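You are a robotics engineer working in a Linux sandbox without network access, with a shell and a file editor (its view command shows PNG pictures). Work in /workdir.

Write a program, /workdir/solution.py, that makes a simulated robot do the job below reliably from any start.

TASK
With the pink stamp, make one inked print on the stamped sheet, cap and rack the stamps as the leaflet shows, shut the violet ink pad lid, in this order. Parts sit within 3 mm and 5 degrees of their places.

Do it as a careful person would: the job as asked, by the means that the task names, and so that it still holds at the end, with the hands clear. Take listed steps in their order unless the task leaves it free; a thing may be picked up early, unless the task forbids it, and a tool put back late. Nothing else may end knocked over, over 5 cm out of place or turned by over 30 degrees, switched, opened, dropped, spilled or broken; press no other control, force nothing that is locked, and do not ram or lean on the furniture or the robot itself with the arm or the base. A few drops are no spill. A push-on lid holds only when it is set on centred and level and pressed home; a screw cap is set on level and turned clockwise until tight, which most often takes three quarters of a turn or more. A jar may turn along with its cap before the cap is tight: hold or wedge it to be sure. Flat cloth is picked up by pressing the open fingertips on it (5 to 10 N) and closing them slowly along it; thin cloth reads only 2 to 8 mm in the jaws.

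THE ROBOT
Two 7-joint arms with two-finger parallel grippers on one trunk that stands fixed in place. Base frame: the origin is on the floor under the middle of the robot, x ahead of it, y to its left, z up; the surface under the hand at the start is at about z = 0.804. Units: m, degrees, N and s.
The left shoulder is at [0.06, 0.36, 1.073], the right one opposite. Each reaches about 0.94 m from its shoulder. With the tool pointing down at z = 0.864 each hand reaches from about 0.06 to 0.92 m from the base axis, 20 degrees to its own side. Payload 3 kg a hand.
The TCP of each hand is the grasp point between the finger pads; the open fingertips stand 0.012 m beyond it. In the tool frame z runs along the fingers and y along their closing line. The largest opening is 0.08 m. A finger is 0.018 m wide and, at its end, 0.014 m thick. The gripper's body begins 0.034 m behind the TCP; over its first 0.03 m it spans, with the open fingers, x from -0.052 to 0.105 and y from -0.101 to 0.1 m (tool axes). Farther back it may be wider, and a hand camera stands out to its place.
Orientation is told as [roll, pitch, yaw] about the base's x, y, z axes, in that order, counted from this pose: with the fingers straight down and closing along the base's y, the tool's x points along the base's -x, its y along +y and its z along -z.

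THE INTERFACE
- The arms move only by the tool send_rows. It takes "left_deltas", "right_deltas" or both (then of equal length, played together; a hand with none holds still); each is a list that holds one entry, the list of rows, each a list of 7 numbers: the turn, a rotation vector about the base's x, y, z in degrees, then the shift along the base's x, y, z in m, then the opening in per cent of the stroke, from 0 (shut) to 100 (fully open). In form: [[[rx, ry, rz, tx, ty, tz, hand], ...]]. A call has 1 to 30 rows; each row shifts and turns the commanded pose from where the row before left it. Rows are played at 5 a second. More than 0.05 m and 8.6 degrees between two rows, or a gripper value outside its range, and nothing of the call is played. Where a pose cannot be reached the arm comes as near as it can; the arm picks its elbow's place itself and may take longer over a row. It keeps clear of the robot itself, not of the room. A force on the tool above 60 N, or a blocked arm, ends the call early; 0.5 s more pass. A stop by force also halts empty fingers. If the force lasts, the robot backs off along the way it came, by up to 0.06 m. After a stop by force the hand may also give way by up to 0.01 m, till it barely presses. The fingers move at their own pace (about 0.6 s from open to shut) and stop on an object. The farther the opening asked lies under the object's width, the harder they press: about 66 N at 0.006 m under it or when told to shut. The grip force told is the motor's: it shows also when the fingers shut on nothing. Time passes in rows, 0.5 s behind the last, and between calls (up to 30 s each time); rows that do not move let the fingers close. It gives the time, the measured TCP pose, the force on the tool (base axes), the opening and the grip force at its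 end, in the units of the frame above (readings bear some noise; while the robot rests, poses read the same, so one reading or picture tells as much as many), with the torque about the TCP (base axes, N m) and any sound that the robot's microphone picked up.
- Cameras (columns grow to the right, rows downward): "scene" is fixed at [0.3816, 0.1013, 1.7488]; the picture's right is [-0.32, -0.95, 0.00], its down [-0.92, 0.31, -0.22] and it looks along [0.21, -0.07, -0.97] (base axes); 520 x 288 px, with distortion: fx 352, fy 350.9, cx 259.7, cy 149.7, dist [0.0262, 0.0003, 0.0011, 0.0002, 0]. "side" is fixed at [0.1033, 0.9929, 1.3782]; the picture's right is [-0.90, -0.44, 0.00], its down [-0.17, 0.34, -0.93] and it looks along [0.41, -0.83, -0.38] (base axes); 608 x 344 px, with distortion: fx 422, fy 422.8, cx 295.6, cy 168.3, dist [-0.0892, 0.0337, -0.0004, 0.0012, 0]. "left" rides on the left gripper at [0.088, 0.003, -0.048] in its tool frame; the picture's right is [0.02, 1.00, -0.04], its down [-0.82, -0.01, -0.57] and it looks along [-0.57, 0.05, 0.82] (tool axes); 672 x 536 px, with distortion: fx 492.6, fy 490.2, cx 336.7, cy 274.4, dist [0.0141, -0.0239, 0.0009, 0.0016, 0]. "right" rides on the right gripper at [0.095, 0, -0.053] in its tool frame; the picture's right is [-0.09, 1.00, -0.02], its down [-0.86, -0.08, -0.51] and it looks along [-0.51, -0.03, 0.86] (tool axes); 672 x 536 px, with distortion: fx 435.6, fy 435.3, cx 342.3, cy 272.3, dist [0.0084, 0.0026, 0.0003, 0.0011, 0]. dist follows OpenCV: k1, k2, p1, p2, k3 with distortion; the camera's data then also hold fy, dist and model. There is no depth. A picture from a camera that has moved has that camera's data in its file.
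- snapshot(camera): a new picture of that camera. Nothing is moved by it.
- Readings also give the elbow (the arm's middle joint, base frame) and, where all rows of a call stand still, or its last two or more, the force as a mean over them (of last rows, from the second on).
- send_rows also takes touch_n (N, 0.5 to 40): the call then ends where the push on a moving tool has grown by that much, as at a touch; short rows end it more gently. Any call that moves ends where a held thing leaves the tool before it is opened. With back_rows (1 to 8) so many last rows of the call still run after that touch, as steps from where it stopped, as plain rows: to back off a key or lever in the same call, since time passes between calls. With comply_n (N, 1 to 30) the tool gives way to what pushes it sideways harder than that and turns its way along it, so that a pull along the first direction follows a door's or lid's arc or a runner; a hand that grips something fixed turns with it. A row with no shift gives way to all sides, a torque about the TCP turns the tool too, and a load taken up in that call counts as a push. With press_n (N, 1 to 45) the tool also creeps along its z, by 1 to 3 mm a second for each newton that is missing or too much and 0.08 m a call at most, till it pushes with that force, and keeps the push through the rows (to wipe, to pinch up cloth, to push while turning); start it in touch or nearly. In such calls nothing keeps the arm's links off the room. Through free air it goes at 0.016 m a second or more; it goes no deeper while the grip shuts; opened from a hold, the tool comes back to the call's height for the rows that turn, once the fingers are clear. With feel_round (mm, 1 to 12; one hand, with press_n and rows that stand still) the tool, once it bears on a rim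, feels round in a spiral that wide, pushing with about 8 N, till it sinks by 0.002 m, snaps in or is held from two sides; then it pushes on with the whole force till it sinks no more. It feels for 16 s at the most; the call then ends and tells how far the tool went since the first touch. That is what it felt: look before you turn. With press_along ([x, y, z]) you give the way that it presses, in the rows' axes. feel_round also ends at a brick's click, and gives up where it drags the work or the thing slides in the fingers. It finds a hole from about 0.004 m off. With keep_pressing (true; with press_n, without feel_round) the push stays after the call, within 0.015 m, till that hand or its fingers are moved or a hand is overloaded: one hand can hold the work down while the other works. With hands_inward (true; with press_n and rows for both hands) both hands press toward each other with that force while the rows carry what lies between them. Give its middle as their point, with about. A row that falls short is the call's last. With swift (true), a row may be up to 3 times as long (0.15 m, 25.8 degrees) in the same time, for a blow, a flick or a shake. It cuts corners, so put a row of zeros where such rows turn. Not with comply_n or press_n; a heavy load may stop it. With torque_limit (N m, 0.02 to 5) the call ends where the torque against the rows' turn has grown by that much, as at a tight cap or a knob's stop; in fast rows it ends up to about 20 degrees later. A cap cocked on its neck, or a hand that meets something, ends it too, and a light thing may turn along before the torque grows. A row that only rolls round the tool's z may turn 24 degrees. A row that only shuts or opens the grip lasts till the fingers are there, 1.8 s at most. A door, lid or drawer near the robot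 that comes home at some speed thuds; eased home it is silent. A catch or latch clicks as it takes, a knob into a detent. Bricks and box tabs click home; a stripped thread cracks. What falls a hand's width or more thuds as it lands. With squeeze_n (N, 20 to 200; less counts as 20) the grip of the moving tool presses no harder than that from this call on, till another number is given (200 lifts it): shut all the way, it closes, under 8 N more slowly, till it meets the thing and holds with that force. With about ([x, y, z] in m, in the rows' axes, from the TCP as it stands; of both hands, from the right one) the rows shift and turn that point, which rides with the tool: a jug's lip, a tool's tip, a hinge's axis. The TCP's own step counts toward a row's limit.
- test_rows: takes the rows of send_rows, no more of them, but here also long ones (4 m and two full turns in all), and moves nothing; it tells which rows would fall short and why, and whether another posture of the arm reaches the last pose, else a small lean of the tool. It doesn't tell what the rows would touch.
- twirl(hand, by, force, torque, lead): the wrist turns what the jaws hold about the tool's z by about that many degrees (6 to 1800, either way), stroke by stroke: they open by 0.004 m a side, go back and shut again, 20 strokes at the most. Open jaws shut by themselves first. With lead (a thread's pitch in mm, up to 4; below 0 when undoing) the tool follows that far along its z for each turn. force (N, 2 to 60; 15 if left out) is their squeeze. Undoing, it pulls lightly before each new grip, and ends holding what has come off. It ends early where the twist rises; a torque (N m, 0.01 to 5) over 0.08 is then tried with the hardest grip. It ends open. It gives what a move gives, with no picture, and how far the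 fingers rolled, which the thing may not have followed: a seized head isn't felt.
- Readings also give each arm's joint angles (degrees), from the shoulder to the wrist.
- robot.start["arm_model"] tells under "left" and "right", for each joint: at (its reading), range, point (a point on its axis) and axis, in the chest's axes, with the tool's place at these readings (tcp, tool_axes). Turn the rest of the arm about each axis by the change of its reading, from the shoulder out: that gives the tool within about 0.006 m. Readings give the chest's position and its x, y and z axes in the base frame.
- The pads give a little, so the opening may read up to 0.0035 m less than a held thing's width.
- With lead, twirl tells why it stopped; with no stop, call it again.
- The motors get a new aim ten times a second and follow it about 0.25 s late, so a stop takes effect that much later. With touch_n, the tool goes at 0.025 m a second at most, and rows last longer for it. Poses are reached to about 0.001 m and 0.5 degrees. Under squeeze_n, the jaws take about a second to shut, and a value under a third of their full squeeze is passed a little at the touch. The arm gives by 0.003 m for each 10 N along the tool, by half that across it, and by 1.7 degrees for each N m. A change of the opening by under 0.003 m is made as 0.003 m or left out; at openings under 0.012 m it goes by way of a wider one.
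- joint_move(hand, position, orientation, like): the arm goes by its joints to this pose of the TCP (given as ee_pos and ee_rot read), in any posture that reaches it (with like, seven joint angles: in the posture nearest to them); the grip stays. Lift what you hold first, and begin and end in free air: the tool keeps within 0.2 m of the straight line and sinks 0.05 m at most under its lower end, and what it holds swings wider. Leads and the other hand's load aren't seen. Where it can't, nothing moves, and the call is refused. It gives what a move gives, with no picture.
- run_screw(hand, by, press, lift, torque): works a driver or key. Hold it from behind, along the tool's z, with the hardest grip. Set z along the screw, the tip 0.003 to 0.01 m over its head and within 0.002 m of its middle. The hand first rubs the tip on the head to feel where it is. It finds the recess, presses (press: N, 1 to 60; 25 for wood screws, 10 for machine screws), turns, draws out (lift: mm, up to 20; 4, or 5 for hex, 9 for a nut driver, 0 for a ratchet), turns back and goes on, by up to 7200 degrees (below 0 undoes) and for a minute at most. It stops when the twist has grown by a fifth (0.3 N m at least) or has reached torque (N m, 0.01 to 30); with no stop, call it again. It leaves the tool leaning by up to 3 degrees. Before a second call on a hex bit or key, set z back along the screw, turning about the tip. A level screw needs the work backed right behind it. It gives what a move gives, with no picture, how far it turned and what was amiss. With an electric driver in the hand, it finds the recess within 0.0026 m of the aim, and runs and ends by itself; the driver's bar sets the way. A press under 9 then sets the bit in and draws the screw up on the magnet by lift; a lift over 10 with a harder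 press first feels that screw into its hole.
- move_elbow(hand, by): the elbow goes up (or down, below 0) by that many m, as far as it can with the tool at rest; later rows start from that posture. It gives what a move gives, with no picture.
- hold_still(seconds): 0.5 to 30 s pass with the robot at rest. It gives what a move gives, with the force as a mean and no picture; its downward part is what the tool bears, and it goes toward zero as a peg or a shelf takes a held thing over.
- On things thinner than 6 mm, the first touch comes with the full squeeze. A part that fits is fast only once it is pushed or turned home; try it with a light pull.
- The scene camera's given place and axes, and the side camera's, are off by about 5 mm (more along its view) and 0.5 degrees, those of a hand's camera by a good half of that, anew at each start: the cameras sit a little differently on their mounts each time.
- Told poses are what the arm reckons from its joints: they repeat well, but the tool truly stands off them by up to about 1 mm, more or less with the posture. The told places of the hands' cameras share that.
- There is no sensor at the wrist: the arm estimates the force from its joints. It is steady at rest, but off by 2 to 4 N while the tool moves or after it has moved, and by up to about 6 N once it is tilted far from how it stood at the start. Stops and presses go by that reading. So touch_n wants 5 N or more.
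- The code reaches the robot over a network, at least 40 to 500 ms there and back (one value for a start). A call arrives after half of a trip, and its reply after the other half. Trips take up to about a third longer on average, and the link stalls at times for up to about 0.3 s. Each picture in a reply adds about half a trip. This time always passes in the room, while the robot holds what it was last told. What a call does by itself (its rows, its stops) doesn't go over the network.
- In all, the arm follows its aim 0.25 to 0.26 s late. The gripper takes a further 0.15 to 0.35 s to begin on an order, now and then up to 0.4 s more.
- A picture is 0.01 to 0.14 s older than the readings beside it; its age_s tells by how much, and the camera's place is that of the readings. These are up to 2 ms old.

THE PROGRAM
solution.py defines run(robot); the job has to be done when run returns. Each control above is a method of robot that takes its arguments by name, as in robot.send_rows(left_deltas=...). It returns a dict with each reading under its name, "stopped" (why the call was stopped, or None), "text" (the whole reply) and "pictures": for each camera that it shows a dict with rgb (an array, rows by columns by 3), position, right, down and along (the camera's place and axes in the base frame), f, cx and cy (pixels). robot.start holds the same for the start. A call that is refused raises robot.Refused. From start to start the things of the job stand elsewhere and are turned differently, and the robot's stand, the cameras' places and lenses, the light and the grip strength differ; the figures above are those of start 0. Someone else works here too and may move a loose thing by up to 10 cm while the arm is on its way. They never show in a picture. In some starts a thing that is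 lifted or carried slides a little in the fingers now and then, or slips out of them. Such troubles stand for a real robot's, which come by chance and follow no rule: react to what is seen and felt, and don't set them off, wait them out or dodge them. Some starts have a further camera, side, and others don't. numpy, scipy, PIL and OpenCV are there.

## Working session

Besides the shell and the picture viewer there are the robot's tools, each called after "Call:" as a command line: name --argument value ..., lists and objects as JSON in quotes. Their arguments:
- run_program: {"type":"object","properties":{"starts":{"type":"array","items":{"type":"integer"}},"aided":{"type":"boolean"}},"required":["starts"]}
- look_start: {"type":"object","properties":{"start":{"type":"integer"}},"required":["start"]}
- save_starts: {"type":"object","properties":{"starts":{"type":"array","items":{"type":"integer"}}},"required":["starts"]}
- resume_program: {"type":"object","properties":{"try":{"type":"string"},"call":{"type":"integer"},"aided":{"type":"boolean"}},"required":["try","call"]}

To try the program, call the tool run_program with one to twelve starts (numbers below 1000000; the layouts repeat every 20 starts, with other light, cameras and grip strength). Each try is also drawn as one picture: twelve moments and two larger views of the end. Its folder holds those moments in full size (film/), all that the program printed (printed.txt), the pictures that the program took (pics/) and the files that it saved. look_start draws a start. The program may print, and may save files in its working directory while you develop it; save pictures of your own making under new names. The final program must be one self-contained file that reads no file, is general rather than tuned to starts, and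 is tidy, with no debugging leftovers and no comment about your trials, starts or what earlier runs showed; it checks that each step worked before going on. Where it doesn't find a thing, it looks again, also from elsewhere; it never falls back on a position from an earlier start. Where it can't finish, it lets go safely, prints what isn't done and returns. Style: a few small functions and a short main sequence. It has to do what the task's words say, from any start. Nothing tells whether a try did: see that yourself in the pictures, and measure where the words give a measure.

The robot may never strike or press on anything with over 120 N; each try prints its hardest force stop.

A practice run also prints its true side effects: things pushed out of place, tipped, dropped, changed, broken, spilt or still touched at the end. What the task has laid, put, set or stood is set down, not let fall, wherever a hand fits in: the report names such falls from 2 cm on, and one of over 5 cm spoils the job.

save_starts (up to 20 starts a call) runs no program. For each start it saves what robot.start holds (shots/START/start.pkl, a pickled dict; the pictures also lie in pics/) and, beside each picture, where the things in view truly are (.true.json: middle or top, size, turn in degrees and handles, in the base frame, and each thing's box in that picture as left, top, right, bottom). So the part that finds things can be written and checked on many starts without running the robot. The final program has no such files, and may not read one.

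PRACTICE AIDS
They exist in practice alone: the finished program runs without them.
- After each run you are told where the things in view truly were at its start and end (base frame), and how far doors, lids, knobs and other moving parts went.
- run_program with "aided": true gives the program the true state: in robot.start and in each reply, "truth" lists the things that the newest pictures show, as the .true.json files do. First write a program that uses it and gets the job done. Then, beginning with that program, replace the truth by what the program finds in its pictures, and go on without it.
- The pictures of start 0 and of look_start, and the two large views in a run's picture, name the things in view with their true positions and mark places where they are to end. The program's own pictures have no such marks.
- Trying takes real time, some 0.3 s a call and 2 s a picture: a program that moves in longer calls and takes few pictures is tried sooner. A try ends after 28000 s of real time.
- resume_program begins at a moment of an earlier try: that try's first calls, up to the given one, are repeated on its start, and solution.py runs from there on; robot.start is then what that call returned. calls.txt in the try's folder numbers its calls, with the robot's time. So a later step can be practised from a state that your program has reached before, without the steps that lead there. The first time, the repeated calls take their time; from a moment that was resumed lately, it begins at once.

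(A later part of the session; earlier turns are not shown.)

View /workdir/v/a.png

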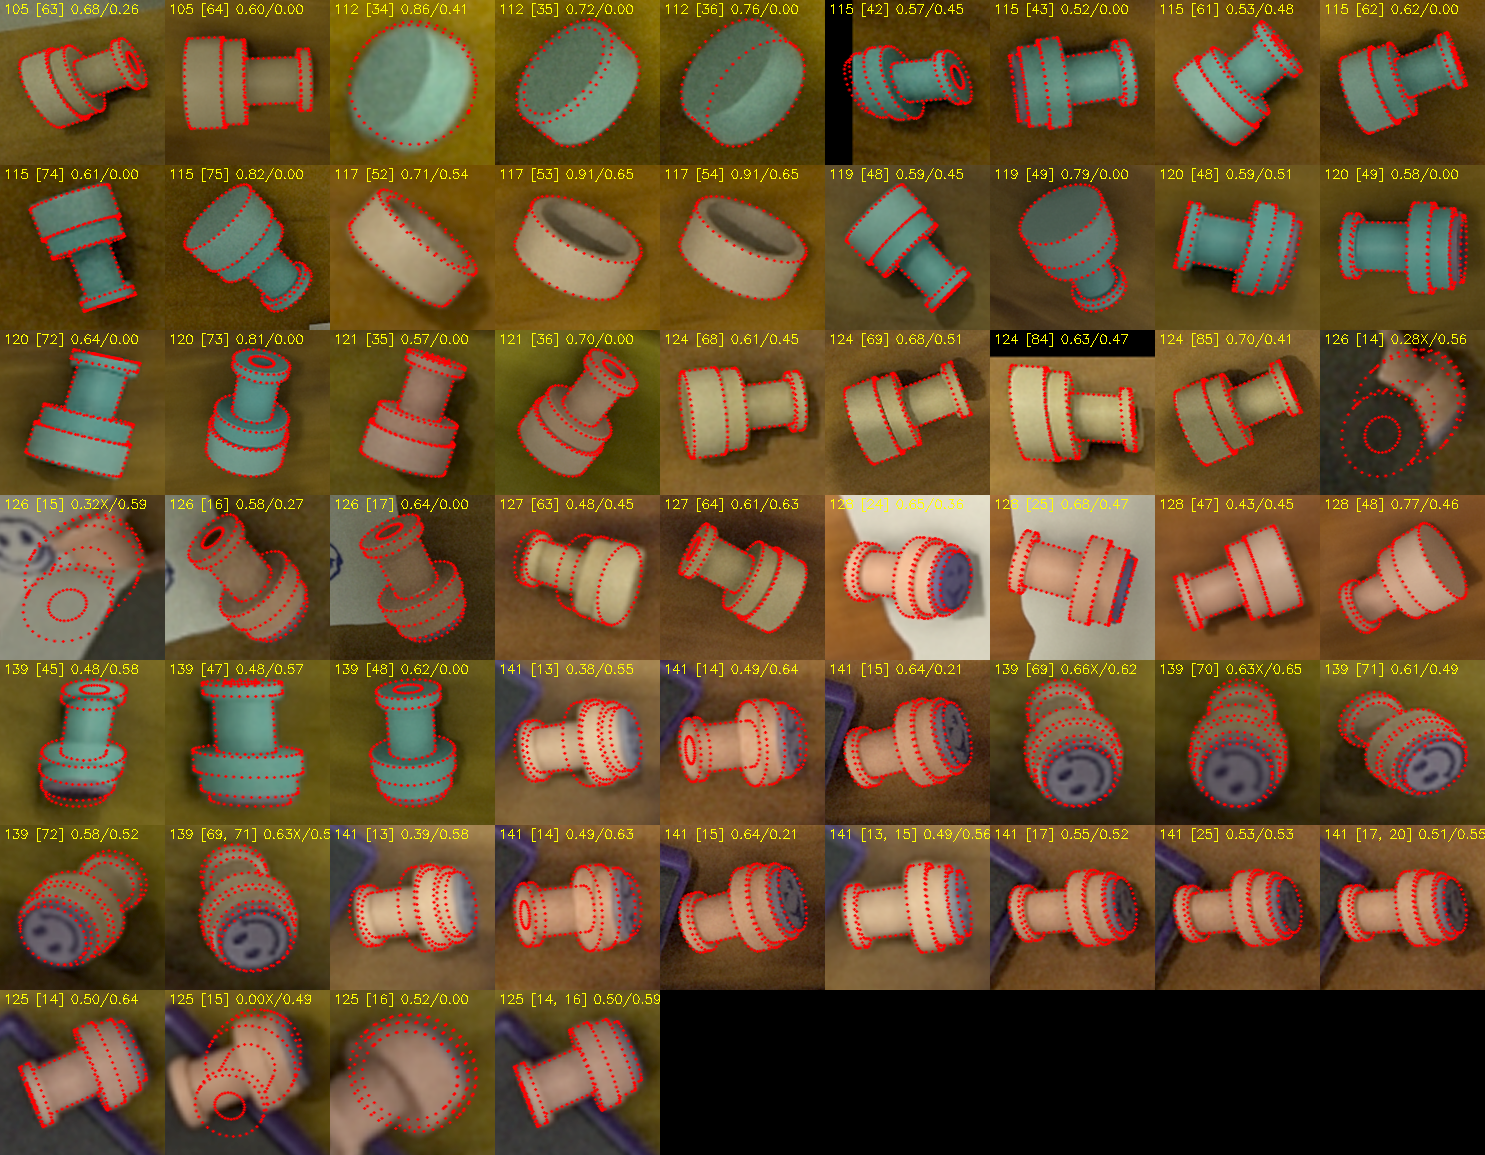

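```bash
cd /workdir && ls && wc -l src/*.py && cat src/a_view.py src/b_cal.py
```

```text
dev
pics
runs
shots
solution.py
src
start0
tab.py
v
   63 src/a_view.py
   83 src/b_cal.py
  141 src/c_fit.py
  275 src/d_find.py
  233 src/e_hand.py
  581 src/f_job.py
   38 src/z_debug.py
 1414 total
import itertools
from contextlib import suppress

import cv2
import numpy as np
from scipy.optimize import least_squares
from scipy.spatial.transform import Rotation as Rot

MM = 0.001
X, Y, Z = np.eye(3)
RANDOM = np.random.default_rng(0)
NOMINAL_TOP = 0.80                          # rough table height, only to aim the first pictures
DESK = ((0.22, -0.70), (1.00, 0.65))        # the searched area: lowest and highest x, y


class Trouble(Exception):
    """A step did not go as planned."""


def unit(v):
    return v / (np.linalg.norm(v, axis=-1, keepdims=True) + 1e-12)


def euler(roll=0.0, pitch=0.0, yaw=0.0):
    return Rot.from_euler("xyz", [roll, pitch, yaw], degrees=True)


class View:
    """A picture together with the camera that took it."""

    def __init__(self, picture, mount=np.zeros(6), palette=None):
        self.palette = palette
        self.rgb = np.ascontiguousarray(picture["rgb"], np.uint8)
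        self.lens = np.array([[picture["f"], 0, picture["cx"]],
                              [0, picture.get("fy", picture["f"]), picture["cy"]], [0, 0, 1]])
        self.dist = np.array(picture.get("dist", np.zeros(5)), float)
        self.told_pos = np.array(picture["position"], float)
        self.told_axes = np.array([picture[k] for k in ("right", "down", "along")], float).T
        self.remount(mount)

    def remount(self, mount):
        """Correct the told camera pose by a shift and a turn in the camera's own axes."""
        self.pos = self.told_pos + self.told_axes @ mount[:3]
        self.axes = self.told_axes @ Rot.from_rotvec(mount[3:]).as_matrix()

    def project(self, points):
        local = (points - self.pos) @ self.axes
        depth = np.maximum(local[..., 2], 1e-3)
        x, y = local[..., 0] / depth, local[..., 1] / depth
        k1, k2, p1, p2, k3 = self.dist
        r2 = np.minimum(x * x + y * y, 1.5)
        radial = 1 + r2 * (k1 + r2 * (k2 + r2 * k3))
        u = x * radial + 2 * p1 * x * y + p2 * (r2 + 2 * x * x)
        v = y * radial + 2 * p2 * x * y + p1 * (r2 + 2 * y * y)
        return np.stack([u, v], -1) * np.diag(self.lens)[:2] + self.lens[:2, 2]

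    def rays(self, pixels):
        flat = cv2.undistortPoints(np.array(pixels, float).reshape(-1, 1, 2), self.lens, self.dist)[:, 0]
        return unit(np.c_[flat, np.ones(len(flat))] @ self.axes.T)

    def sample(self, image, points):
        """The image's values where an (m, n, 3) array of points shows; zero outside the picture."""
        return cv2.remap(image, self.project(points).astype(np.float32), None, cv2.INTER_LINEAR)


# ---------------------------------------------------------------- camera mounts, table, leaflet

def level_grid(low, high, step, z):
    """An (m, n, 3) array of points at height z; rows run along x and columns along y."""
    x, y = np.meshgrid(np.arange(low[0], high[0], step), np.arange(low[1], high[1], step), indexing="ij")
    return np.dstack([x, y, np.full(x.shape, z)])


def features(view):
    """SIFT features of the picture and of its plan view, as camera-frame rays and descriptors."""
    sift = cv2.SIFT_create(1500, contrastThreshold=0.008, enable_precise_upscale=True)
    grey = (255 * np.sqrt(view.rgb.mean(2) / 255)).astype(np.uint8)
    keys, described = sift.detectAndCompute(grey, None)
    step = 0.7 * MM
    plan = view.sample(grey, level_grid(*DESK, step, NOMINAL_TOP))
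    inside = cv2.erode((plan > 0).astype(np.uint8), np.ones((15, 15)))
    plan_keys, plan_described = sift.detectAndCompute(plan, inside)
    spots = np.array([(*k.pt[::-1], 0) for k in plan_keys]) * step + [*DESK[0], NOMINAL_TOP]
    pixels = np.r_[[k.pt for k in keys], view.project(spots)]
    return view.rays(pixels) @ view.axes, np.r_[described, plan_described]


def crossing(a, rays_a, b, rays_b):
    """Where pairs of rays meet, by how much they miss, and the sine of their angle."""
    rays_a, rays_b, base = rays_a @ a.axes.T, rays_b @ b.axes.T, b.pos - a.pos
    normal = np.cross(rays_a, rays_b)
    sine = np.linalg.norm(normal, axis=1) + 1e-9
    reach = (np.cross(base, rays_b) * normal).sum(1) / sine ** 2
    return a.pos + rays_a * reach[:, None], normal @ base / sine, sine


def matched_rays(views):
    pairs = []
    for (a, (rays_a, keys_a)), (b, (rays_b, keys_b)) in itertools.combinations(
            [(view, features(view)) for view in views], 2):
        good = [m for m, rival in cv2.BFMatcher().knnMatch(keys_a, keys_b, k=2)
                if m.distance < 0.78 * rival.distance]
        rays_a, rays_b = rays_a[[m.queryIdx for m in good]], rays_b[[m.trainIdx for m in good]]
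        points, miss, sine = crossing(a, rays_a, b, rays_b)
        sane = (abs(miss) < 15 * MM) & (sine > 0.15) & (abs(points[:, 2] - NOMINAL_TOP - 0.05) < 0.09)
        pairs.append((a, rays_a[sane], b, rays_b[sane]))
    return pairs


def calibrate(views, top):
    """From one hand's pictures of a table of this height: the error of its camera's mount, and 3-D points."""
    pairs = matched_rays(views)

    def triangulate(mount):
        for view in views:
            view.remount(mount)
        return [np.concatenate(column) for column in zip(*(crossing(*pair) for pair in pairs))]

    def residuals(mount, on_table):
        points, miss, sine = triangulate(mount)
        errors = np.r_[miss, on_table * sine * (points[:, 2] - top)] / (0.7 * MM)
        return np.r_[0.4 * np.sign(errors) * np.sqrt(np.log1p(errors ** 2)), mount[:3] / 0.003, mount[3:] / 0.005]

    mount, on_table = np.zeros(6), False
    for band in (12, 4, 2):
        mount = least_squares(residuals, mount, x_scale=MM, args=(on_table,)).x
        points, miss, _ = triangulate(mount)
        on_table = abs(points[:, 2] - top) < band * MM
    if DEBUG: print("   calibrated", (mount * 1e3).round(1), on_table.sum(), len(points))
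    if on_table.sum() < 15:
        raise Trouble("pictures and touch disagree about the table's height")
    return mount, points[abs(miss) < MM]


def leaflet_plane(points, top):
    """The sloping face that rises behind the work, as (normal toward the robot, offset)."""
    raised = points[points[:, 2] > top + 0.032]
    best, plane = 15, (-X, -DESK[1][0])
    for trio in RANDOM.choice(raised, (600, 3)) if len(raised) > best else []:
        normal = unit(np.cross(trio[1] - trio[0], trio[2] - trio[0]))
        near = raised[abs((raised - trio[0]) @ normal) < 2 * MM]
        if abs(normal[0]) > 0.5 and len(near) > best:
            normal = np.linalg.svd(near - near.mean(0), full_matrices=False)[2][2]
            normal *= -np.sign(normal[0])
            best, plane = len(near), (normal, near.mean(0) @ normal)
    return plane
```

```bash
cd /workdir && cat src/c_fit.py src/d_find.py
```

```text
# ---------------------------------------------------------------- wire models fitted to edges

def log_colour(rgb, blur):
    """Per pixel: log brightness, log red over green and log blue over green."""
    red, green, blue = cv2.split(np.log(cv2.GaussianBlur(rgb.astype(np.float32), (0, 0), blur) + 8))
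    return np.dstack([(red + green + blue) / 3, red - green, blue - green])


def edge_maps(view):
    """The picture's edges as doubled-angle vectors, one map for each of BLURS."""
    if not hasattr(view, "edges"):
        colour = log_colour(view.rgb, 0.8)
        dx, dy = cv2.Scharr(colour, -1, 1, 0) / 32, cv2.Scharr(colour, -1, 0, 1) / 32
        doubled = np.dstack([(dx * dx - dy * dy).sum(2), (2 * dx * dy).sum(2)])
        strength = np.sqrt(np.linalg.norm(doubled, axis=2)) + 1e-6
        doubled /= (strength * (0.012 + 1.6 * cv2.GaussianBlur(strength, (0, 0), 2.5)))[..., None]
        view.edges = [cv2.GaussianBlur(doubled, (0, 0), blur) for blur in BLURS]
    return view.edges


def edge_support(view, points, tangents, level=0):
    """How well an edge of the picture runs along each tangent, for (poses, points, 3) arrays."""
    pixels = view.project(points)
    du, dv = np.moveaxis(view.project(points + 0.3 * MM * tangents) - pixels, -1, 0)
    edges = cv2.remap(edge_maps(view)[level], pixels.astype(np.float32), None, cv2.INTER_LINEAR)
    return (edges[..., 0] * (dv * dv - du * du) - 2 * edges[..., 1] * du * dv) / (du * du + dv * dv + 1e-9)


def fit(views, wire, pose, shifts, turns=(), rounds=12):
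    """Move a pose (position, rotation) till its wire model lies on the pictures' edges.

    shifts and turns are vectors that give the directions and ranges of the search.
    Returns the pose and the mean edge support of what is in view."""
    moves = np.array([[*v, 0, 0, 0] for v in shifts] + [[0, 0, 0, *v] for v in turns])
    mean, spread = np.zeros(len(moves)), np.eye(len(moves))
    place, rot = pose
    for count in [900] + [220] * rounds + [1]:
        trials = np.clip(mean + RANDOM.standard_normal((count, len(moves))) @ np.linalg.cholesky(spread).T, -4, 4)
        trials[0] = mean
        steps = trials @ moves
        places, rots = place + steps[:, :3], Rot.from_rotvec(steps[:, 3:], degrees=True) * rot
        back, support = rots.inv().as_matrix(), []
        for view in views:
            points, tangents = wire(view, (places[0], rots[0]))
            points = points @ back + places[:, None]
            scatter = view.project(points[:30]).std(0).mean()
            support.append(edge_support(view, points, tangents @ back, np.searchsorted(BLURS[1:], scatter / 3)))
        support = np.concatenate(support, 1)
        score = support.mean(1)
        best = trials[np.argsort(0.002 * (trials ** 2).sum(1) - score)[:20]]
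        spread = 0.25 * spread + 0.75 * (best - best.mean(0)).T @ (best - best.mean(0)) / len(best)
        mean = best[:8].mean(0)
    return (places[0], rots[0]), score[0] / max(0.55, np.mean(support != 0))


def circle(radius, centre, count=40):
    angle = np.linspace(0, 2 * np.pi, count, endpoint=False)[:, None]
    spoke = np.cos(angle) * X + np.sin(angle) * Y
    return centre + radius * spoke, np.cross(Z, spoke)


def line(start, end, gap=1.5):
    count = max(2, int(np.linalg.norm(end - start) / gap))
    points = start + (np.arange(count)[:, None] + 0.5) / count * (end - start)
    return points, np.tile(unit(end - start), (count, 1))


def rectangle(width, depth, centre, gap=4):
    corners = centre + np.array([[1, 1, 0], [-1, 1, 0], [-1, -1, 0], [1, -1, 0]]) * [width / 2, depth / 2, 0]
    return [line(corners[i - 1], corners[i], gap) for i in range(4)]


def joined(curves):
    """Curves drawn in millimetres as one wire model in metres."""
    points, tangents = map(np.concatenate, zip(*curves))
    return points * MM, tangents


class Flat:
    """Wire model whose edges all show from above."""

    def __init__(self, *curves):
        self.wire = joined(curves)

    def __call__(self, view, pose):
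        return self.wire


class Turned:
    """Wire model of a round part, from its sections (height, outer and inner radius in mm) bottom to top.

    Its origin is the middle of its height."""

    def __init__(self, name, *sections):
        self.name = name
        heights, self.outer, self.inner = np.array(sections, float).T
        self.levels = np.r_[0, np.cumsum(heights)] - heights.sum() / 2
        self.half, self.radius = self.levels[-1] * MM, self.outer.max() * MM
        self.rings = []
        outer = np.r_[0, self.outer, 0]
        for level, below, above in zip(self.levels, outer, outer[1:]):
            self.rings += [circle(r, level * Z, int(3.5 * r)) for r in {below, above} if r and below != above]
        self.rings += [circle(self.inner[i], self.levels[i] * Z, 30) for i in (0, -1) if self.inner[i]]

    def solid(self, points):
        height, radius = points[..., 2] / MM, np.hypot(points[..., 0], points[..., 1]) / MM
        section = np.searchsorted(self.levels[1:-1], height)
        return (abs(height) < self.levels[-1]) & (radius < self.outer[section] - 0.1) & (radius >= self.inner[section])

    def depth(self, rot):
        """How far the part reaches below its middle when it is turned like this."""
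        upward = np.clip(rot.apply(Z)[2], -1, 1)
        lowest_ends = np.minimum(upward * self.levels[:-1], upward * self.levels[1:])
        return MM * np.max(self.outer * np.sqrt(1 - upward ** 2) - lowest_ends)

    def __call__(self, view, pose):
        place, rot = pose
        eye = rot.inv().apply(view.pos - place)
        side = unit(np.cross(Z, eye))
        limbs = [line(sign * r * side + low * Z, sign * r * side + high * Z)
                 for low, high, r in zip(self.levels, self.levels[1:], self.outer) for sign in (1, -1)]
        points, tangents = joined(self.rings + limbs)
        sight = points + unit(eye - points) * np.geomspace(0.5 * MM, 40 * MM, 28)[:, None, None]
        seen = ~self.solid(sight).any(0)
        return points[seen], tangents[seen]


BLURS = (0.5, 1.2, 2.5, 5.0)
KNOB = [(15.6, 6.6, 0), (2.8, 8.9, 3.85)]
STAMP = Turned("stamp", (2.7, 9.0, 0), (5.4, 10.8, 0), (5.3, 12.15, 0), *KNOB)
CAP = Turned("cap", (8.0, 13.08, 10.93), (1.6, 13.08, 0))
CAPPED = Turned("capped stamp", (9.8, 13.08, 0), (6.1, 12.15, 0), *KNOB)
HOLES = np.array([[-48, 12, 0], [0, 12, 0], [48, 12, 0]])
LABELS = HOLES - 32 * Y
STAND = Flat(*rectangle(156, 72, 0 * Z, 8), *(circle(13.6, hole) for hole in HOLES),
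             *(side for label in LABELS for side in rectangle(41, 24.3, label)))
PAD = Flat(*rectangle(82.3, 51.6, -30 * Y), *rectangle(86.5, 56.5, -30 * Y - Z))
LID = Flat(*rectangle(88.9, 57.6, 29.4 * Y - 0.4 * Z))
STAND_HEIGHT, HINGE_HEIGHT = 24 * MM, 8.5 * MM


# ---------------------------------------------------------------- finding the things

SURE = 0.53                                 # edge support from which a part counts as seen
COLOURS = ("pink", "teal", "cream")
HUES = {"pink": (-22, 30), "cream": (-72, 19), "teal": (180, 30), "violet": (80, 45)}   # middle, half width


def palette_of(views):
    """The log colour of white paper in these pictures, and that of the table's wood relative to it."""
    colours = np.concatenate([log_colour(view.rgb, 1.2)[::4, ::4].reshape(-1, 3) for view in views])
    blue = colours @ [1, -1 / 3, 2 / 3]
    white = np.median(colours[blue > np.percentile(blue, 92)], 0)
    return {"white": white, "wood": np.median(colours[colours[:, 2] < np.median(colours[:, 2])], 0) - white}


def tint_at(view, points):
    """Log colour relative to white at an (m, n, 3) array of points, and which of them are in view."""
    if not hasattr(view, "tint"):
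        view.tint = np.dstack([log_colour(view.rgb, 1.0) - view.palette["white"], np.ones(view.rgb.shape[:2])])
    tint = view.sample(view.tint.astype(np.float32), points)
    return tint[..., :3], tint[..., 3] > 0.99


def has_hue(tint, colour):
    middle, width = HUES[colour]
    chroma = (tint[..., 1] + 1j * tint[..., 2]) * np.exp(-1j * np.radians(middle))
    return (abs(np.angle(chroma, deg=True)) < width) & (abs(chroma) > 0.09) & (tint[..., 2] > -0.7)


def smooth(image, pixels):
    return cv2.GaussianBlur(image.astype(np.float32), (0, 0), pixels)


def peaks(score, grid, count, floor):
    tops = (score == cv2.dilate(score, np.ones((11, 11)))) & (score > floor)
    return grid[tops][np.argsort(-score[tops])[:count]]


def placed(pose, offsets):
    """Points given in millimetres in a pose's own axes."""
    return pose[0] + MM * np.asarray(offsets) @ pose[1].as_matrix().T


def best_fit(views, wire, poses, shifts, turns=()):
    """The best of the fits from several first guesses."""
    if len(poses) > 1:
        poses = [max((fit(views, wire, pose, shifts, turns, 5) for pose in poses), key=lambda f: f[1])[0]]
        shifts, turns = 0.4 * np.array(shifts), 0.4 * np.array(turns)
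    return fit(views, wire, poses[0], shifts, turns)


def colour_at(view, points):
    """The name of the stamp colour that most of these points have, or None."""
    tint = tint_at(view, points[None])[0]
    return next((colour for colour in COLOURS if np.mean(has_hue(tint, colour) & (tint[..., 0] > -1.4)) > 0.5), None)


def in_front(leaflet, points):
    """How far the points are from the leaflet's face, on the robot's side."""
    return points @ leaflet[0] - leaflet[1]


def covers(pose, low, high, points):
    """Which points lie over a rectangle given by two corners in millimetres in a pose's own axes."""
    local = ((points - pose[0]) @ pose[1].as_matrix())[..., :2] / MM
    return ((local > low) & (local < high)).all(-1)


def ground(desk, points):
    """The points, moved up or down onto what lies there: the stand, the pad or the table."""
    height = np.maximum(STAND_HEIGHT * covers(desk.stand, (-78, -36), (78, 36), points),
                        HINGE_HEIGHT * covers(desk.pad, (-43, -58), (43, 58), points))
    return points * [1, 1, 0] + np.multiply.outer(desk.top + height, Z)


def part_seeds(view, desk, colour, near, within):
    """Places in the picture where a small patch of this colour stands out from its surroundings."""
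    grid = ground(desk, level_grid(*DESK, 2 * MM, desk.top)) + 0.012 * Z
    tint, seen = tint_at(view, grid)
    soft = smooth(tint * [0.4, 1, 1], 1.2)
    around = [np.linalg.norm(soft - np.roll(soft, step[:2], (0, 1)), axis=2)
              for step in circle(13, 0 * Z, 12)[0].round().astype(int)]
    contrast = np.minimum(np.sort(around, 0)[2], 0.6) * has_hue(smooth(tint, 1), colour) * (tint[..., 0] > -1.6)
    score = smooth(cv2.morphologyEx(contrast, cv2.MORPH_OPEN, np.ones((4, 4))), 4)
    free = seen & (in_front(desk.leaflet, grid) > 0.02) & (np.linalg.norm((grid - near)[..., :2], axis=2) < within)
    return peaks(score * free, grid, 6, 0.03)


def fit_upright(view, desk, shape, seed):
    return fit([view], shape, (ground(desk, seed) + shape.half * Z, euler()), np.diag([4, 4, 0.7]) * MM)


def fit_tumbled(views, desk, shape, seed):
    """Fit a part that lies or leans anyhow near the seed. A second picture tells its height."""
    rots = [euler(), euler(180)] + [euler(0, tilt, yaw) for tilt in (25, 55, 80, 98, 120) for yaw in range(0, 360, 20)]
    around, guesses = level_grid(np.full(2, -0.012), np.full(2, 0.013), 2 * MM, 0).reshape(-1, 3), []
    for rot in rots:
        sight = seed - views[0].pos
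        middle = seed + sight * (ground(desk, seed)[2] + shape.depth(rot) - seed[2]) / sight[2]
        points, tangents = (rot.apply(column[::2]) for column in shape(views[0], (middle, rot)))
        support = edge_support(views[0], middle + around[:, None] + points, tangents, 1).mean(1)
        guesses.append(((middle + around[support.argmax()], rot), support.max() * len(points) ** 0.3))
    guesses = [pose for pose, _ in sorted(guesses, key=lambda guess: -guess[1])[:5]]
    shifts = [1.5 * MM * X, 1.5 * MM * Y, (8 if len(views) > 1 else 1) * MM * unit(sight)]
    return best_fit(views, shape, guesses, shifts, 6 * np.eye(3))


def is_fallen(pose):
    return abs(pose[1].apply(Z)[2]) < 0.7


def is_tidy(desk, shape, pose):
    """Whether a part stands level on the table itself, a stamp on its die."""
    upward = pose[1].apply(Z)[2]
    return (abs(upward) if shape is CAP else upward) > 0.97 and abs(pose[0][2] - shape.half - desk.top) < 4 * MM


def gapes(view, cap):
    """Whether the mouth of a cap that lies flat shows from above."""
    mouth, along = joined([circle(CAP.inner[0], CAP.levels[-1] * Z)])
    if DEBUG: print("   gape", edge_support(view, cap[0] + mouth[None], along).mean().round(2))
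    return edge_support(view, cap[0] + mouth[None], along).mean() > 0.5


def ranked(fits, view, colour, least):
    """Those of the fits that have enough edge support and the right colour, the best first."""
    if DEBUG: print("   seed", colour, sorted(round(float(f[1]), 2) for f in fits)[::-1])
    return [(pose, support) for pose, support in sorted(fits, key=lambda found: -found[1])
            if support > least and colour_at(view, placed(pose, circle(5, 0 * Z)[0])) == colour]


def find_standing(view, desk, shape, colour, near=np.zeros(3), within=2.0):
    """The pose of a part of this shape and colour that stands on the table, or None."""
    fits = [fit_upright(view, desk, shape, seed) for seed in part_seeds(view, desk, colour, near, within)]
    for pose, support in ranked(fits, view, colour, SURE):
        if shape is CAP and fit_upright(view, desk, STAMP, pose[0])[1] > max(SURE, support - 0.28):
            continue                            # a stamp's foot looks much like a cap
        if is_tidy(desk, shape, pose):
            return (pose[0], euler(180)) if shape is CAP and gapes(view, pose) else pose
    return None


def find_tumbled(views, desk, shape, colour, least, near=np.zeros(3), within=2.0):
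    """Poses in which a part of this shape and colour may lie, the likeliest first."""
    fits = [fit_tumbled(views, desk, shape, seed) for seed in part_seeds(views[0], desk, colour, near, within)]
    if DEBUG and fits: [show("tumbled", view, shape, *max(fits, key=lambda f: f[1])) for view in views]
    return [pose for pose, _ in ranked(fits, views[0], colour, least)]


def hue_map(views, colour, grid, lightest=1.0):
    """For each grid point, the share of the pictures in which it has this colour."""
    tints = [tint_at(view, grid) for view in views]
    votes = sum(has_hue(tint, colour) & (tint[..., 0] < lightest) & seen for tint, seen in tints)
    return votes / (0.5 + sum(seen for _, seen in tints))


def nearest_views(views, point, count=3):
    """The pictures that have this point closest to their middle."""
    return sorted(views, key=lambda view: np.linalg.norm(view.project(point) - view.lens[:2, 2] * [1, 0.8]))[:count]


def find_stand(views, desk):
    """The pose of the stand's top and the colours of its labels, or None."""
    grid = level_grid(*DESK, 2 * MM, desk.top + STAND_HEIGHT)
    teal = smooth(hue_map(views, "teal", grid), 8) * (in_front(desk.leaflet, grid) > 0)
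    for seed in peaks(teal, grid, 3, 0.05):
        close, guesses = nearest_views(views, seed), []
        for yaw, label in itertools.product(range(0, 360, 15), LABELS):
            pose = placed((seed, euler(yaw=yaw)), -label), euler(yaw=yaw)
            if set(label_colours(close[0], pose)) == set(COLOURS):
                guesses.append(pose)
        if guesses:
            pose, support = best_fit(close, STAND, guesses, [4 * MM * X, 4 * MM * Y, MM * Z], [6 * Z])
            if DEBUG: print("   stand", len(guesses), round(support, 2))
            if support > 0.5 and set(label_colours(close[0], pose)) == set(COLOURS):
                return pose, label_colours(close[0], pose)
    return None


def label_colours(view, stand):
    patch = np.array([[x, y, 0] for x in (-15, -12, 12, 15) for y in (-6, 0, 6)])
    return [colour_at(view, placed(stand, label + patch)) for label in LABELS]


def lid_support(views, pad):
    """The best edge support for an open lid that is hinged at this pose."""
    turns = (pad[1] * Rot.from_rotvec(np.outer(np.arange(80), X), degrees=True)).inv().as_matrix()
    points, tangents = LID.wire
    return np.mean([edge_support(view, pad[0] + points @ turns, tangents @ turns, 1) for view in views], (0, 2)).max()


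def find_pad(views, desk):
    """The pose of the open violet pad (origin on the hinge, y away from the felt), or None."""
    grid = level_grid(*DESK, MM, desk.top + HINGE_HEIGHT / 2)
    rim = hue_map(views, "violet", grid, -0.8) > 0.4
    count, patches = cv2.connectedComponents(cv2.dilate(rim.astype(np.uint8), np.ones((5, 5))))
    for patch in np.argsort(-np.bincount(patches[rim], minlength=count))[:min(3, count - 1)]:
        centre, (long, short), yaw = cv2.minAreaRect(grid[rim & (patches == patch)][:, :2].astype(np.float32))
        rot = euler(yaw=yaw + 90 * (long < short))
        centre = np.r_[centre, desk.top + HINGE_HEIGHT]
        close = nearest_views(views, centre, 4)
        pad, support = fit(close, PAD, (placed((centre, rot), 30 * Y), rot), np.diag([3, 3, 0.5]) * MM, [4 * Z])
        if DEBUG: print("   pad", round(support, 2), long, short)
        if support > 0.35 and min(long, short) > 0.03:
            sides = pad, (placed(pad, -60 * Y), euler(yaw=180) * pad[1])
            if DEBUG: print("   sides", [lid_support(close, side).round(2) for side in sides])
            likely = desk.pad[1].apply(Y) if desk.pad else 0.1 * X      # as before, or away from the user
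            return max(sides, key=lambda side: lid_support(close, side) + side[1].apply(Y) @ likely)
    return None


def paper_and_ink(views, grid):
    """Which points of a level grid are clean paper, and which are inked paper."""
    clean, inked, count = 0, 0, 0.5
    for view in views:
        tint, seen = tint_at(view, grid)
        relief = tint[..., 0] - cv2.morphologyEx(tint[..., 0], cv2.MORPH_CLOSE, np.ones((9, 9)))
        neutral = (abs(tint[..., 1]) < 0.12) & (abs(tint[..., 2] + 0.03) < 0.17) & (tint[..., 0] > -1.0)
        clean = clean + (seen & neutral & (relief > -0.12))
        inked = inked + (seen & (tint[..., 2] > 0.12) & (relief < -0.15))
        count = count + seen
    return clean / count > 0.28, inked / count > 0.28


def clearance(free):
    return cv2.distanceTransform(np.pad(free, 1).astype(np.uint8), cv2.DIST_L2, 5)[1:-1, 1:-1]


def find_blank(views, desk):
    """The roomiest blank place on the sheet that already bears prints, or None."""
    grid = level_grid(*DESK, MM, desk.top)
    clean, inked = paper_and_ink(views, grid)
    free = (in_front(desk.leaflet, grid) > 5 * MM) & ~covers(desk.pad, (-55, -70), (55, 70), grid)
    paper = cv2.morphologyEx((clean & free).astype(np.uint8), cv2.MORPH_CLOSE, np.ones((15, 15)))
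    count, sheets = cv2.connectedComponents(paper)
    prints = np.bincount(sheets[inked & free & (paper > 0)], minlength=count)
    room = clearance(clean & ~inked & free & (sheets == prints.argmax()))
    if DEBUG: print("   blank", np.sort(prints)[-3:], room.max())
    return grid.reshape(-1, 3)[room.argmax()] if prints.max() > 150 and room.max() > 20 else None


def bare_wood(view, grid):
    """Which points of a level grid show the table itself."""
    tint, seen = tint_at(view, grid)
    tint, wood = smooth(tint, 1), view.palette["wood"]
    return seen & (abs(tint[..., 1] - wood[1]) < 0.15) & (tint[..., 2] < 0.55 * wood[2])


def find_bare(view, desk, near):
    """A clear place on the table close to this one."""
    grid = level_grid(near[:2] - 0.16, near[:2] + 0.16, 2 * MM, desk.top)
    wood = cv2.morphologyEx(bare_wood(view, grid).astype(np.uint8), cv2.MORPH_CLOSE, np.ones((5, 5)))
    score = np.minimum(2 * MM * clearance(wood), 0.08) - 0.3 * np.linalg.norm((grid - near)[..., :2], axis=2)
    return grid.reshape(-1, 3)[score.argmax()]


def hits_leaflet(desk, place, yaw):
    """Whether the gripper's body would touch the leaflet with the fingers at this place."""
    corners = placed((place, euler(yaw=yaw)), [[35, 101, 45], [35, -101, 45], [-105, 0, 60]])
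    return in_front(desk.leaflet, corners).min() < 5 * MM


def free_yaw(view, desk, place, preferred):
    """The hand's heading, near the preferred one, at which the fingers come down beside a part on nothing else."""
    grid = level_grid(place[:2] - 0.07, place[:2] + 0.07, 2 * MM, desk.top + 0.012)
    taken = ~bare_wood(view, grid) & tint_at(view, grid)[1]

    def cost(yaw):
        along, across, _ = np.moveaxis(abs((grid - place) @ euler(yaw=yaw).as_matrix()), -1, 0)
        crowded = taken[(along < 0.013) & (across > 0.017) & (across < 0.038)].mean()
        return crowded + hits_leaflet(desk, place, yaw) + abs(yaw - preferred) / 700

    return min(preferred + np.arange(-60, 61, 15), key=cost)
```

```bash
cd /workdir && cat src/e_hand.py src/z_debug.py
```

```text
# ---------------------------------------------------------------- the hands

TIP = 12.3 * MM                             # fingertips beyond the TCP
GENTLE, FIRM = 30, 200                      # limits of the squeeze for carrying and for pressing home
UPRIGHT_REACH, LEANING_REACH = 0.775, 0.82  # from the shoulder, with the tool upright and leaning out
POSTURE = [-15, 10, 15, 130, 0, 40, 0]      # joint angles with the elbow up and a little outward


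def need(found, what):
    if found is None:
        raise Trouble(f"cannot find {what}")
    return found


def level_distance(a, b):
    return np.linalg.norm(a[:2] - b[:2])


def lower_end(shape, pose):
    return pose[0] - pose[1].apply(shape.half * Z)


class Hand:
    """One arm with its gripper and camera. Poses are (position, rotation from pointing straight down)."""

    def __init__(self, desk, side):
        self.desk, self.side = desk, side
        self.sign = 1 if side == "left" else -1
        self.shoulder = np.array(desk.robot.start["arm_model"][side]["point"][0])
        self.aim, self.opening_asked = self.pose, 0.08
        self.load = self.hold = None            # (shape, colour), and its pose in the hand's axes
        self.mount, self.palette = np.zeros(6), None
        view = View(desk.robot.start["pictures"][side])
        self.eye, self.gaze = self.aim[1].inv().apply([view.pos - self.aim[0], view.axes[:, 2]])

    @property
    def other(self):
        return next(hand for hand in self.desk.hands if hand is not self)

    @property
    def pose(self):
        return np.array(self.desk.reading[self.side + "_ee_pos"]), euler(*self.desk.reading[self.side + "_ee_rot"])

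    @property
    def opening(self):
        return self.desk.reading[self.side + "_opening"]

    @property
    def force(self):
        return np.array(self.desk.reading[self.side + "_ft_force"])

    @property
    def load_pose(self):
        place, rot = self.pose
        return place + rot.apply(self.hold[0]), rot * self.hold[1]

    @property
    def load_end(self):
        return lower_end(self.load[0], self.load_pose)

    @property
    def holds_straight(self):
        return self.hold[1].apply(Z)[2] > 0.9

    def distance(self, place):
        return level_distance(place, self.shoulder)

    def heading(self, place):
        """A yaw halfway between straight ahead and straight away from the shoulder."""
        return np.degrees(np.arctan2(*(place - self.shoulder)[1::-1])) / 2

    def send(self, steps, **options):
        rows = [[*map(float, step), self.opening_asked / 0.0008] for step in steps]
        reply = self.desk.reading = self.desk.robot.send_rows(**{self.side + "_deltas": [rows]}, **options)
        self.desk.heard += "".join(line for line in reply["text"].splitlines() if "heard" in line)
        for step in steps:
            self.aim = self.aim[0] + step[3:], Rot.from_rotvec(step[:3], degrees=True) * self.aim[1]
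        if reply["stopped"] or "press_n" in options:
            self.aim = self.pose
        if DEBUG: note(self, reply)
        for hand in self.desk.hands:
            if hand.load and (hand.opening < 6 * MM or hand is self and "left the tool" in str(reply["stopped"])):
                hand.load = None
                raise Trouble(f"the {hand.side} hand lost what it held")
        if reply["stopped"] and "touch_n" not in options:
            raise Trouble(f"the {self.side} arm was stopped: {reply['stopped']}")
        return reply

    def wait(self, rows=2, **options):
        return self.send(np.zeros((rows, 6)), **options)

    def grip(self, opening, **options):
        self.opening_asked = opening
        return self.wait(1, **options)

    def move(self, *poses, step=0.045, rest=0, **options):
        """Go through the poses along straight lines."""
        steps, (place, rot) = [], self.aim
        for next_place, next_rot in poses:
            whole = np.r_[(next_rot * rot.inv()).as_rotvec(degrees=True), next_place - place]
            count = int(max(np.linalg.norm(whole[:3]) / 8, np.linalg.norm(whole[3:]) / step)) + 1
            steps += [whole / count] * count
            place, rot = next_place, next_rot
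        steps += [np.zeros(6)] * rest
        for first in range(0, len(steps), 30):
            reply = self.send(steps[first:first + 30], **options)
            if reply["stopped"]:
                break
        return reply

    def shift(self, by, **options):
        return self.move((self.aim[0] + by, self.aim[1]), **options)

    def reach(self, *poses, within=MM):
        """Go through the poses and correct till the readings show the last one."""
        place, rot = poses[-1]
        for _ in range(4):
            self.move(*poses, rest=2)
            if np.linalg.norm(place - self.pose[0]) > 3 * MM:
                self.wait(3)
            miss = np.linalg.norm(place - self.pose[0])
            if DEBUG and miss > 3 * MM: print("   short", self.side, place.round(3), (self.pose[0] - place).round(4))
            if miss < within and (rot * self.pose[1].inv()).magnitude() < np.radians(1):
                return
            self.aim, poses = self.pose, poses[-1:]
        if miss > within + 2 * MM:
            raise Trouble(f"the {self.side} hand cannot reach {place.round(3)}")

    def creep(self, mouth, way):
        """Bring the load's end up to a mouth in short steps, each of which corrects the sideways error."""
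        for gap in (7, 4, 1.5) + (4, 1.5) * 3:
            self.shift(mouth - gap * MM * way - self.load_end, step=4 * MM, rest=1)
            if DEBUG: print("     creep", ((self.load_end - mouth) * 1e3).round(2))
            if gap < 2 and np.linalg.norm(np.cross(mouth - self.load_end, way)) < 0.3 * MM:
                break

    def over(self, pose):
        """The pose, raised if need be till fingers and load clear everything on the table."""
        hanging = max(TIP, np.linalg.norm(self.load_end - self.pose[0])) if self.load else TIP
        return np.r_[pose[0][:2], max(pose[0][2], self.desk.top + self.desk.headroom + hanging)], pose[1]

    def park(self, busy=np.zeros(3)):
        """Wait on the hand's own side, clear of the other hand and of where that is going."""
        extra = max(0, self.sign * busy[1] - 0.06, self.sign * self.other.aim[0][1] - 0.06)
        pose = self.desk.inboard(0.35 * self.sign) + extra * (self.sign * Y - 0.35 * X) + 0.11 * Z, euler()
        if level_distance(self.aim[0], pose[0]) > 0.03:
            self.reach(self.over(self.aim), pose, within=0.03)
        if abs(self.desk.reading[self.side + "_joint angles"][2] - POSTURE[2]) > 20:
            if DEBUG: print("   posture", self.side, self.desk.reading[self.side + "_joint angles"], self.desk.reading["time_s"])
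            with suppress(self.desk.robot.Refused):
                self.desk.reading = self.desk.robot.joint_move(hand=self.side, position=pose[0].tolist(),
                                                               orientation=[0, 0, 0], like=POSTURE)
                self.aim = self.pose
                if DEBUG: print("   ->", self.desk.reading[self.side + "_joint angles"], self.desk.reading["time_s"], (self.pose[0] - pose[0]).round(4)), note(self, self.desk.reading)

    def travel(self, pose, within=MM):
        """Get the other arm out of the way, then go up, across and down to the pose."""
        self.other.park(pose[0])
        self.reach(self.over(self.aim), self.over(pose), pose, within=within)

    def look(self):
        picture = self.desk.robot.snapshot(camera=self.side)["pictures"][self.side]
        if DEBUG: return record(self, View(picture, self.mount, self.palette))
        return View(picture, self.mount, self.palette)

    def look_at(self, place, distance, pitch=0, yaw=0):
        rot = euler(0, pitch, yaw)
        self.travel((np.r_[place[:2], self.desk.top] - rot.apply(self.eye + distance * self.gaze), rot), 0.02)
        if not self.load and self.opening < 0.07:
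            self.grip(0.08)
        return self.look()

    def fit_load(self, view):
        """Where the load is, as either hand's picture shows it."""
        axes = self.pose[1].as_matrix().T
        for scope in (1, 2.5):
            pose, support = fit([view], self.load[0], self.load_pose, 2 * MM * scope * axes,
                                [axes[0], 2.5 * scope ** 2 * axes[1]])
            if DEBUG: print("       free", np.degrees((pose[1] * self.load_pose[1].inv()).magnitude()).round(1), support.round(2))
            if (pose[1] * self.load_pose[1].inv()).magnitude() < np.radians(4.5):     # too little to tell
                pose = fit([view], self.load[0], (pose[0], self.load_pose[1]), MM * axes)[0]
            if DEBUG: show("load", view, self.load[0], pose, support, self)
            if support > 0.38:
                return pose
        raise Trouble(f"cannot make out what the {self.side} hand holds")

    def gauge(self):
        """Take a picture and measure in it how the load sits in the fingers."""
        view = self.look()
        (place, rot), (centre, turn) = self.pose, self.fit_load(view)
        self.hold = rot.inv().apply(centre - place), rot.inv() * turn
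        return view

    def carrying(self, end, rot):
        """The hand's pose that puts the load's lower end there, and its axis along the rotation's z."""
        if not self.holds_straight:
            raise Trouble(f"the load has turned in the {self.side} hand")
        rot = rot * Rot.align_vectors([Z], [self.hold[1].apply(Z)])[0]
        return end - rot.apply(lower_end(self.load[0], self.hold)), rot

    def release(self):
        """Open the fingers and draw them back off the load."""
        self.load = None
        self.grip(self.opening + 0.02)
        self.shift(self.aim[1].apply(0.035 * Z), step=0.008)


class Desk:
    """The robot and what it has learnt about the table in this run."""

    def __init__(self, robot):
        self.robot, self.reading = robot, robot.start
        self.top, self.headroom = NOMINAL_TOP, 62 * MM      # the latter clears the racked stamps
        self.leaflet = self.stand = self.labels = self.pad = self.blank = None
        self.tries, self.heard = 0, ""          # of the step in hand
        self.sheet_touched = False
        self.parts = {}                         # (shape, colour): pose when last seen
        self.hands = [Hand(self, "right"), Hand(self, "left")]

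    def inboard(self, y):
        """The place on the table at this y that is well away from both the leaflet and the front edge."""
        place = np.array([0.43, y, self.top])
        if self.leaflet:
            place[0] = np.clip(place[0] - in_front(self.leaflet, place) / self.leaflet[0][0] - 0.28, 0.40, 0.60)
        return place

    def nearest_hand(self, *places):
        return min(self.hands, key=lambda hand: max(map(hand.distance, places)))

    def holder(self, part):
        return next((hand for hand in self.hands if hand.load == part), None)


DEBUG = True
import builtins, pickle
LOG = []
SHOTS = []
META = []
def print(*a):
    t = " ".join(map(str, a))
    if __name__ == "sol": return builtins.print(t)
    open("log.txt", "a").write(t + "\n")
    if ":" in t[:16] and not t.startswith(" ") or t.startswith("PRINT"): builtins.print(t[:110])
def note(hand, r):
    e = [l[:90] for l in r["text"].split("\n") if l and not l.startswith(("left", "right", "chest", "time_s", "stops so far"))]
    if e: print("      t", r["time_s"], hand.side, r[hand.side + "_ee_pos"], r[hand.side + "_opening"], r[hand.side + "_ft_force"], e)
def record(hand, view):
    d = hand.desk
    META.append(dict(side=hand.side, mount=hand.mount.copy(), palette=hand.palette, top=d.top, leaflet=d.leaflet, stand=d.stand, pad=d.pad, labels=d.labels,
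                     read={k: v for k, v in d.reading.items() if k not in ("pictures", "text", "arm_model")}))
    pickle.dump(META, open("meta.pkl", "wb"))
    view.index = len(META) - 1
    print("      look", view.index, hand.side, "t", d.reading["time_s"])
    return view
def show(tag, v, w, p, support, hand=None):
    rel = ""
    if hand:
        q = hand.pose[1].inv()
        rel = "%s %s o%.1f" % ((q.apply(p[0] - hand.pose[0]) * 1e3).round(1), np.degrees(q.apply(p[1].apply(Z))[:2]).round(1), hand.opening * 1e3)
    print("     ", tag, v.index, p[0].round(4), "s %.2f" % support, rel)
    A = v.project(p[0] + p[1].apply(w(v, p)[0])); size = 160
    c = (A.max(0) + A.min(0)) / 2; k = size / 1.4 / (A.max(0) - A.min(0)).max()
    im = cv2.warpAffine(v.rgb[:, :, ::-1].copy(), np.array([[-k, 0, size / 2 + k * c[0]], [0, -k, size / 2 + k * c[1]]]), (size, size))
    im = (255 * (im / 255.) ** .7).astype(np.uint8)
    for q in (c - A) * k + size / 2: cv2.circle(im, (int(q[0] + .5), int(q[1] + .5)), 0, (0, 0, 255), -1)
    cv2.putText(im, "%s %d %.2f" % (tag[:6], v.index, support), (2, 11), 0, .4, (0, 255, 255))
    SHOTS.append(im)
    ims = SHOTS + [im * 0] * (-len(SHOTS) % 12)
    cv2.imwrite("fits.jpg", np.vstack([np.hstack(ims[i:i + 12]) for i in range(0, len(ims), 12)]))
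```

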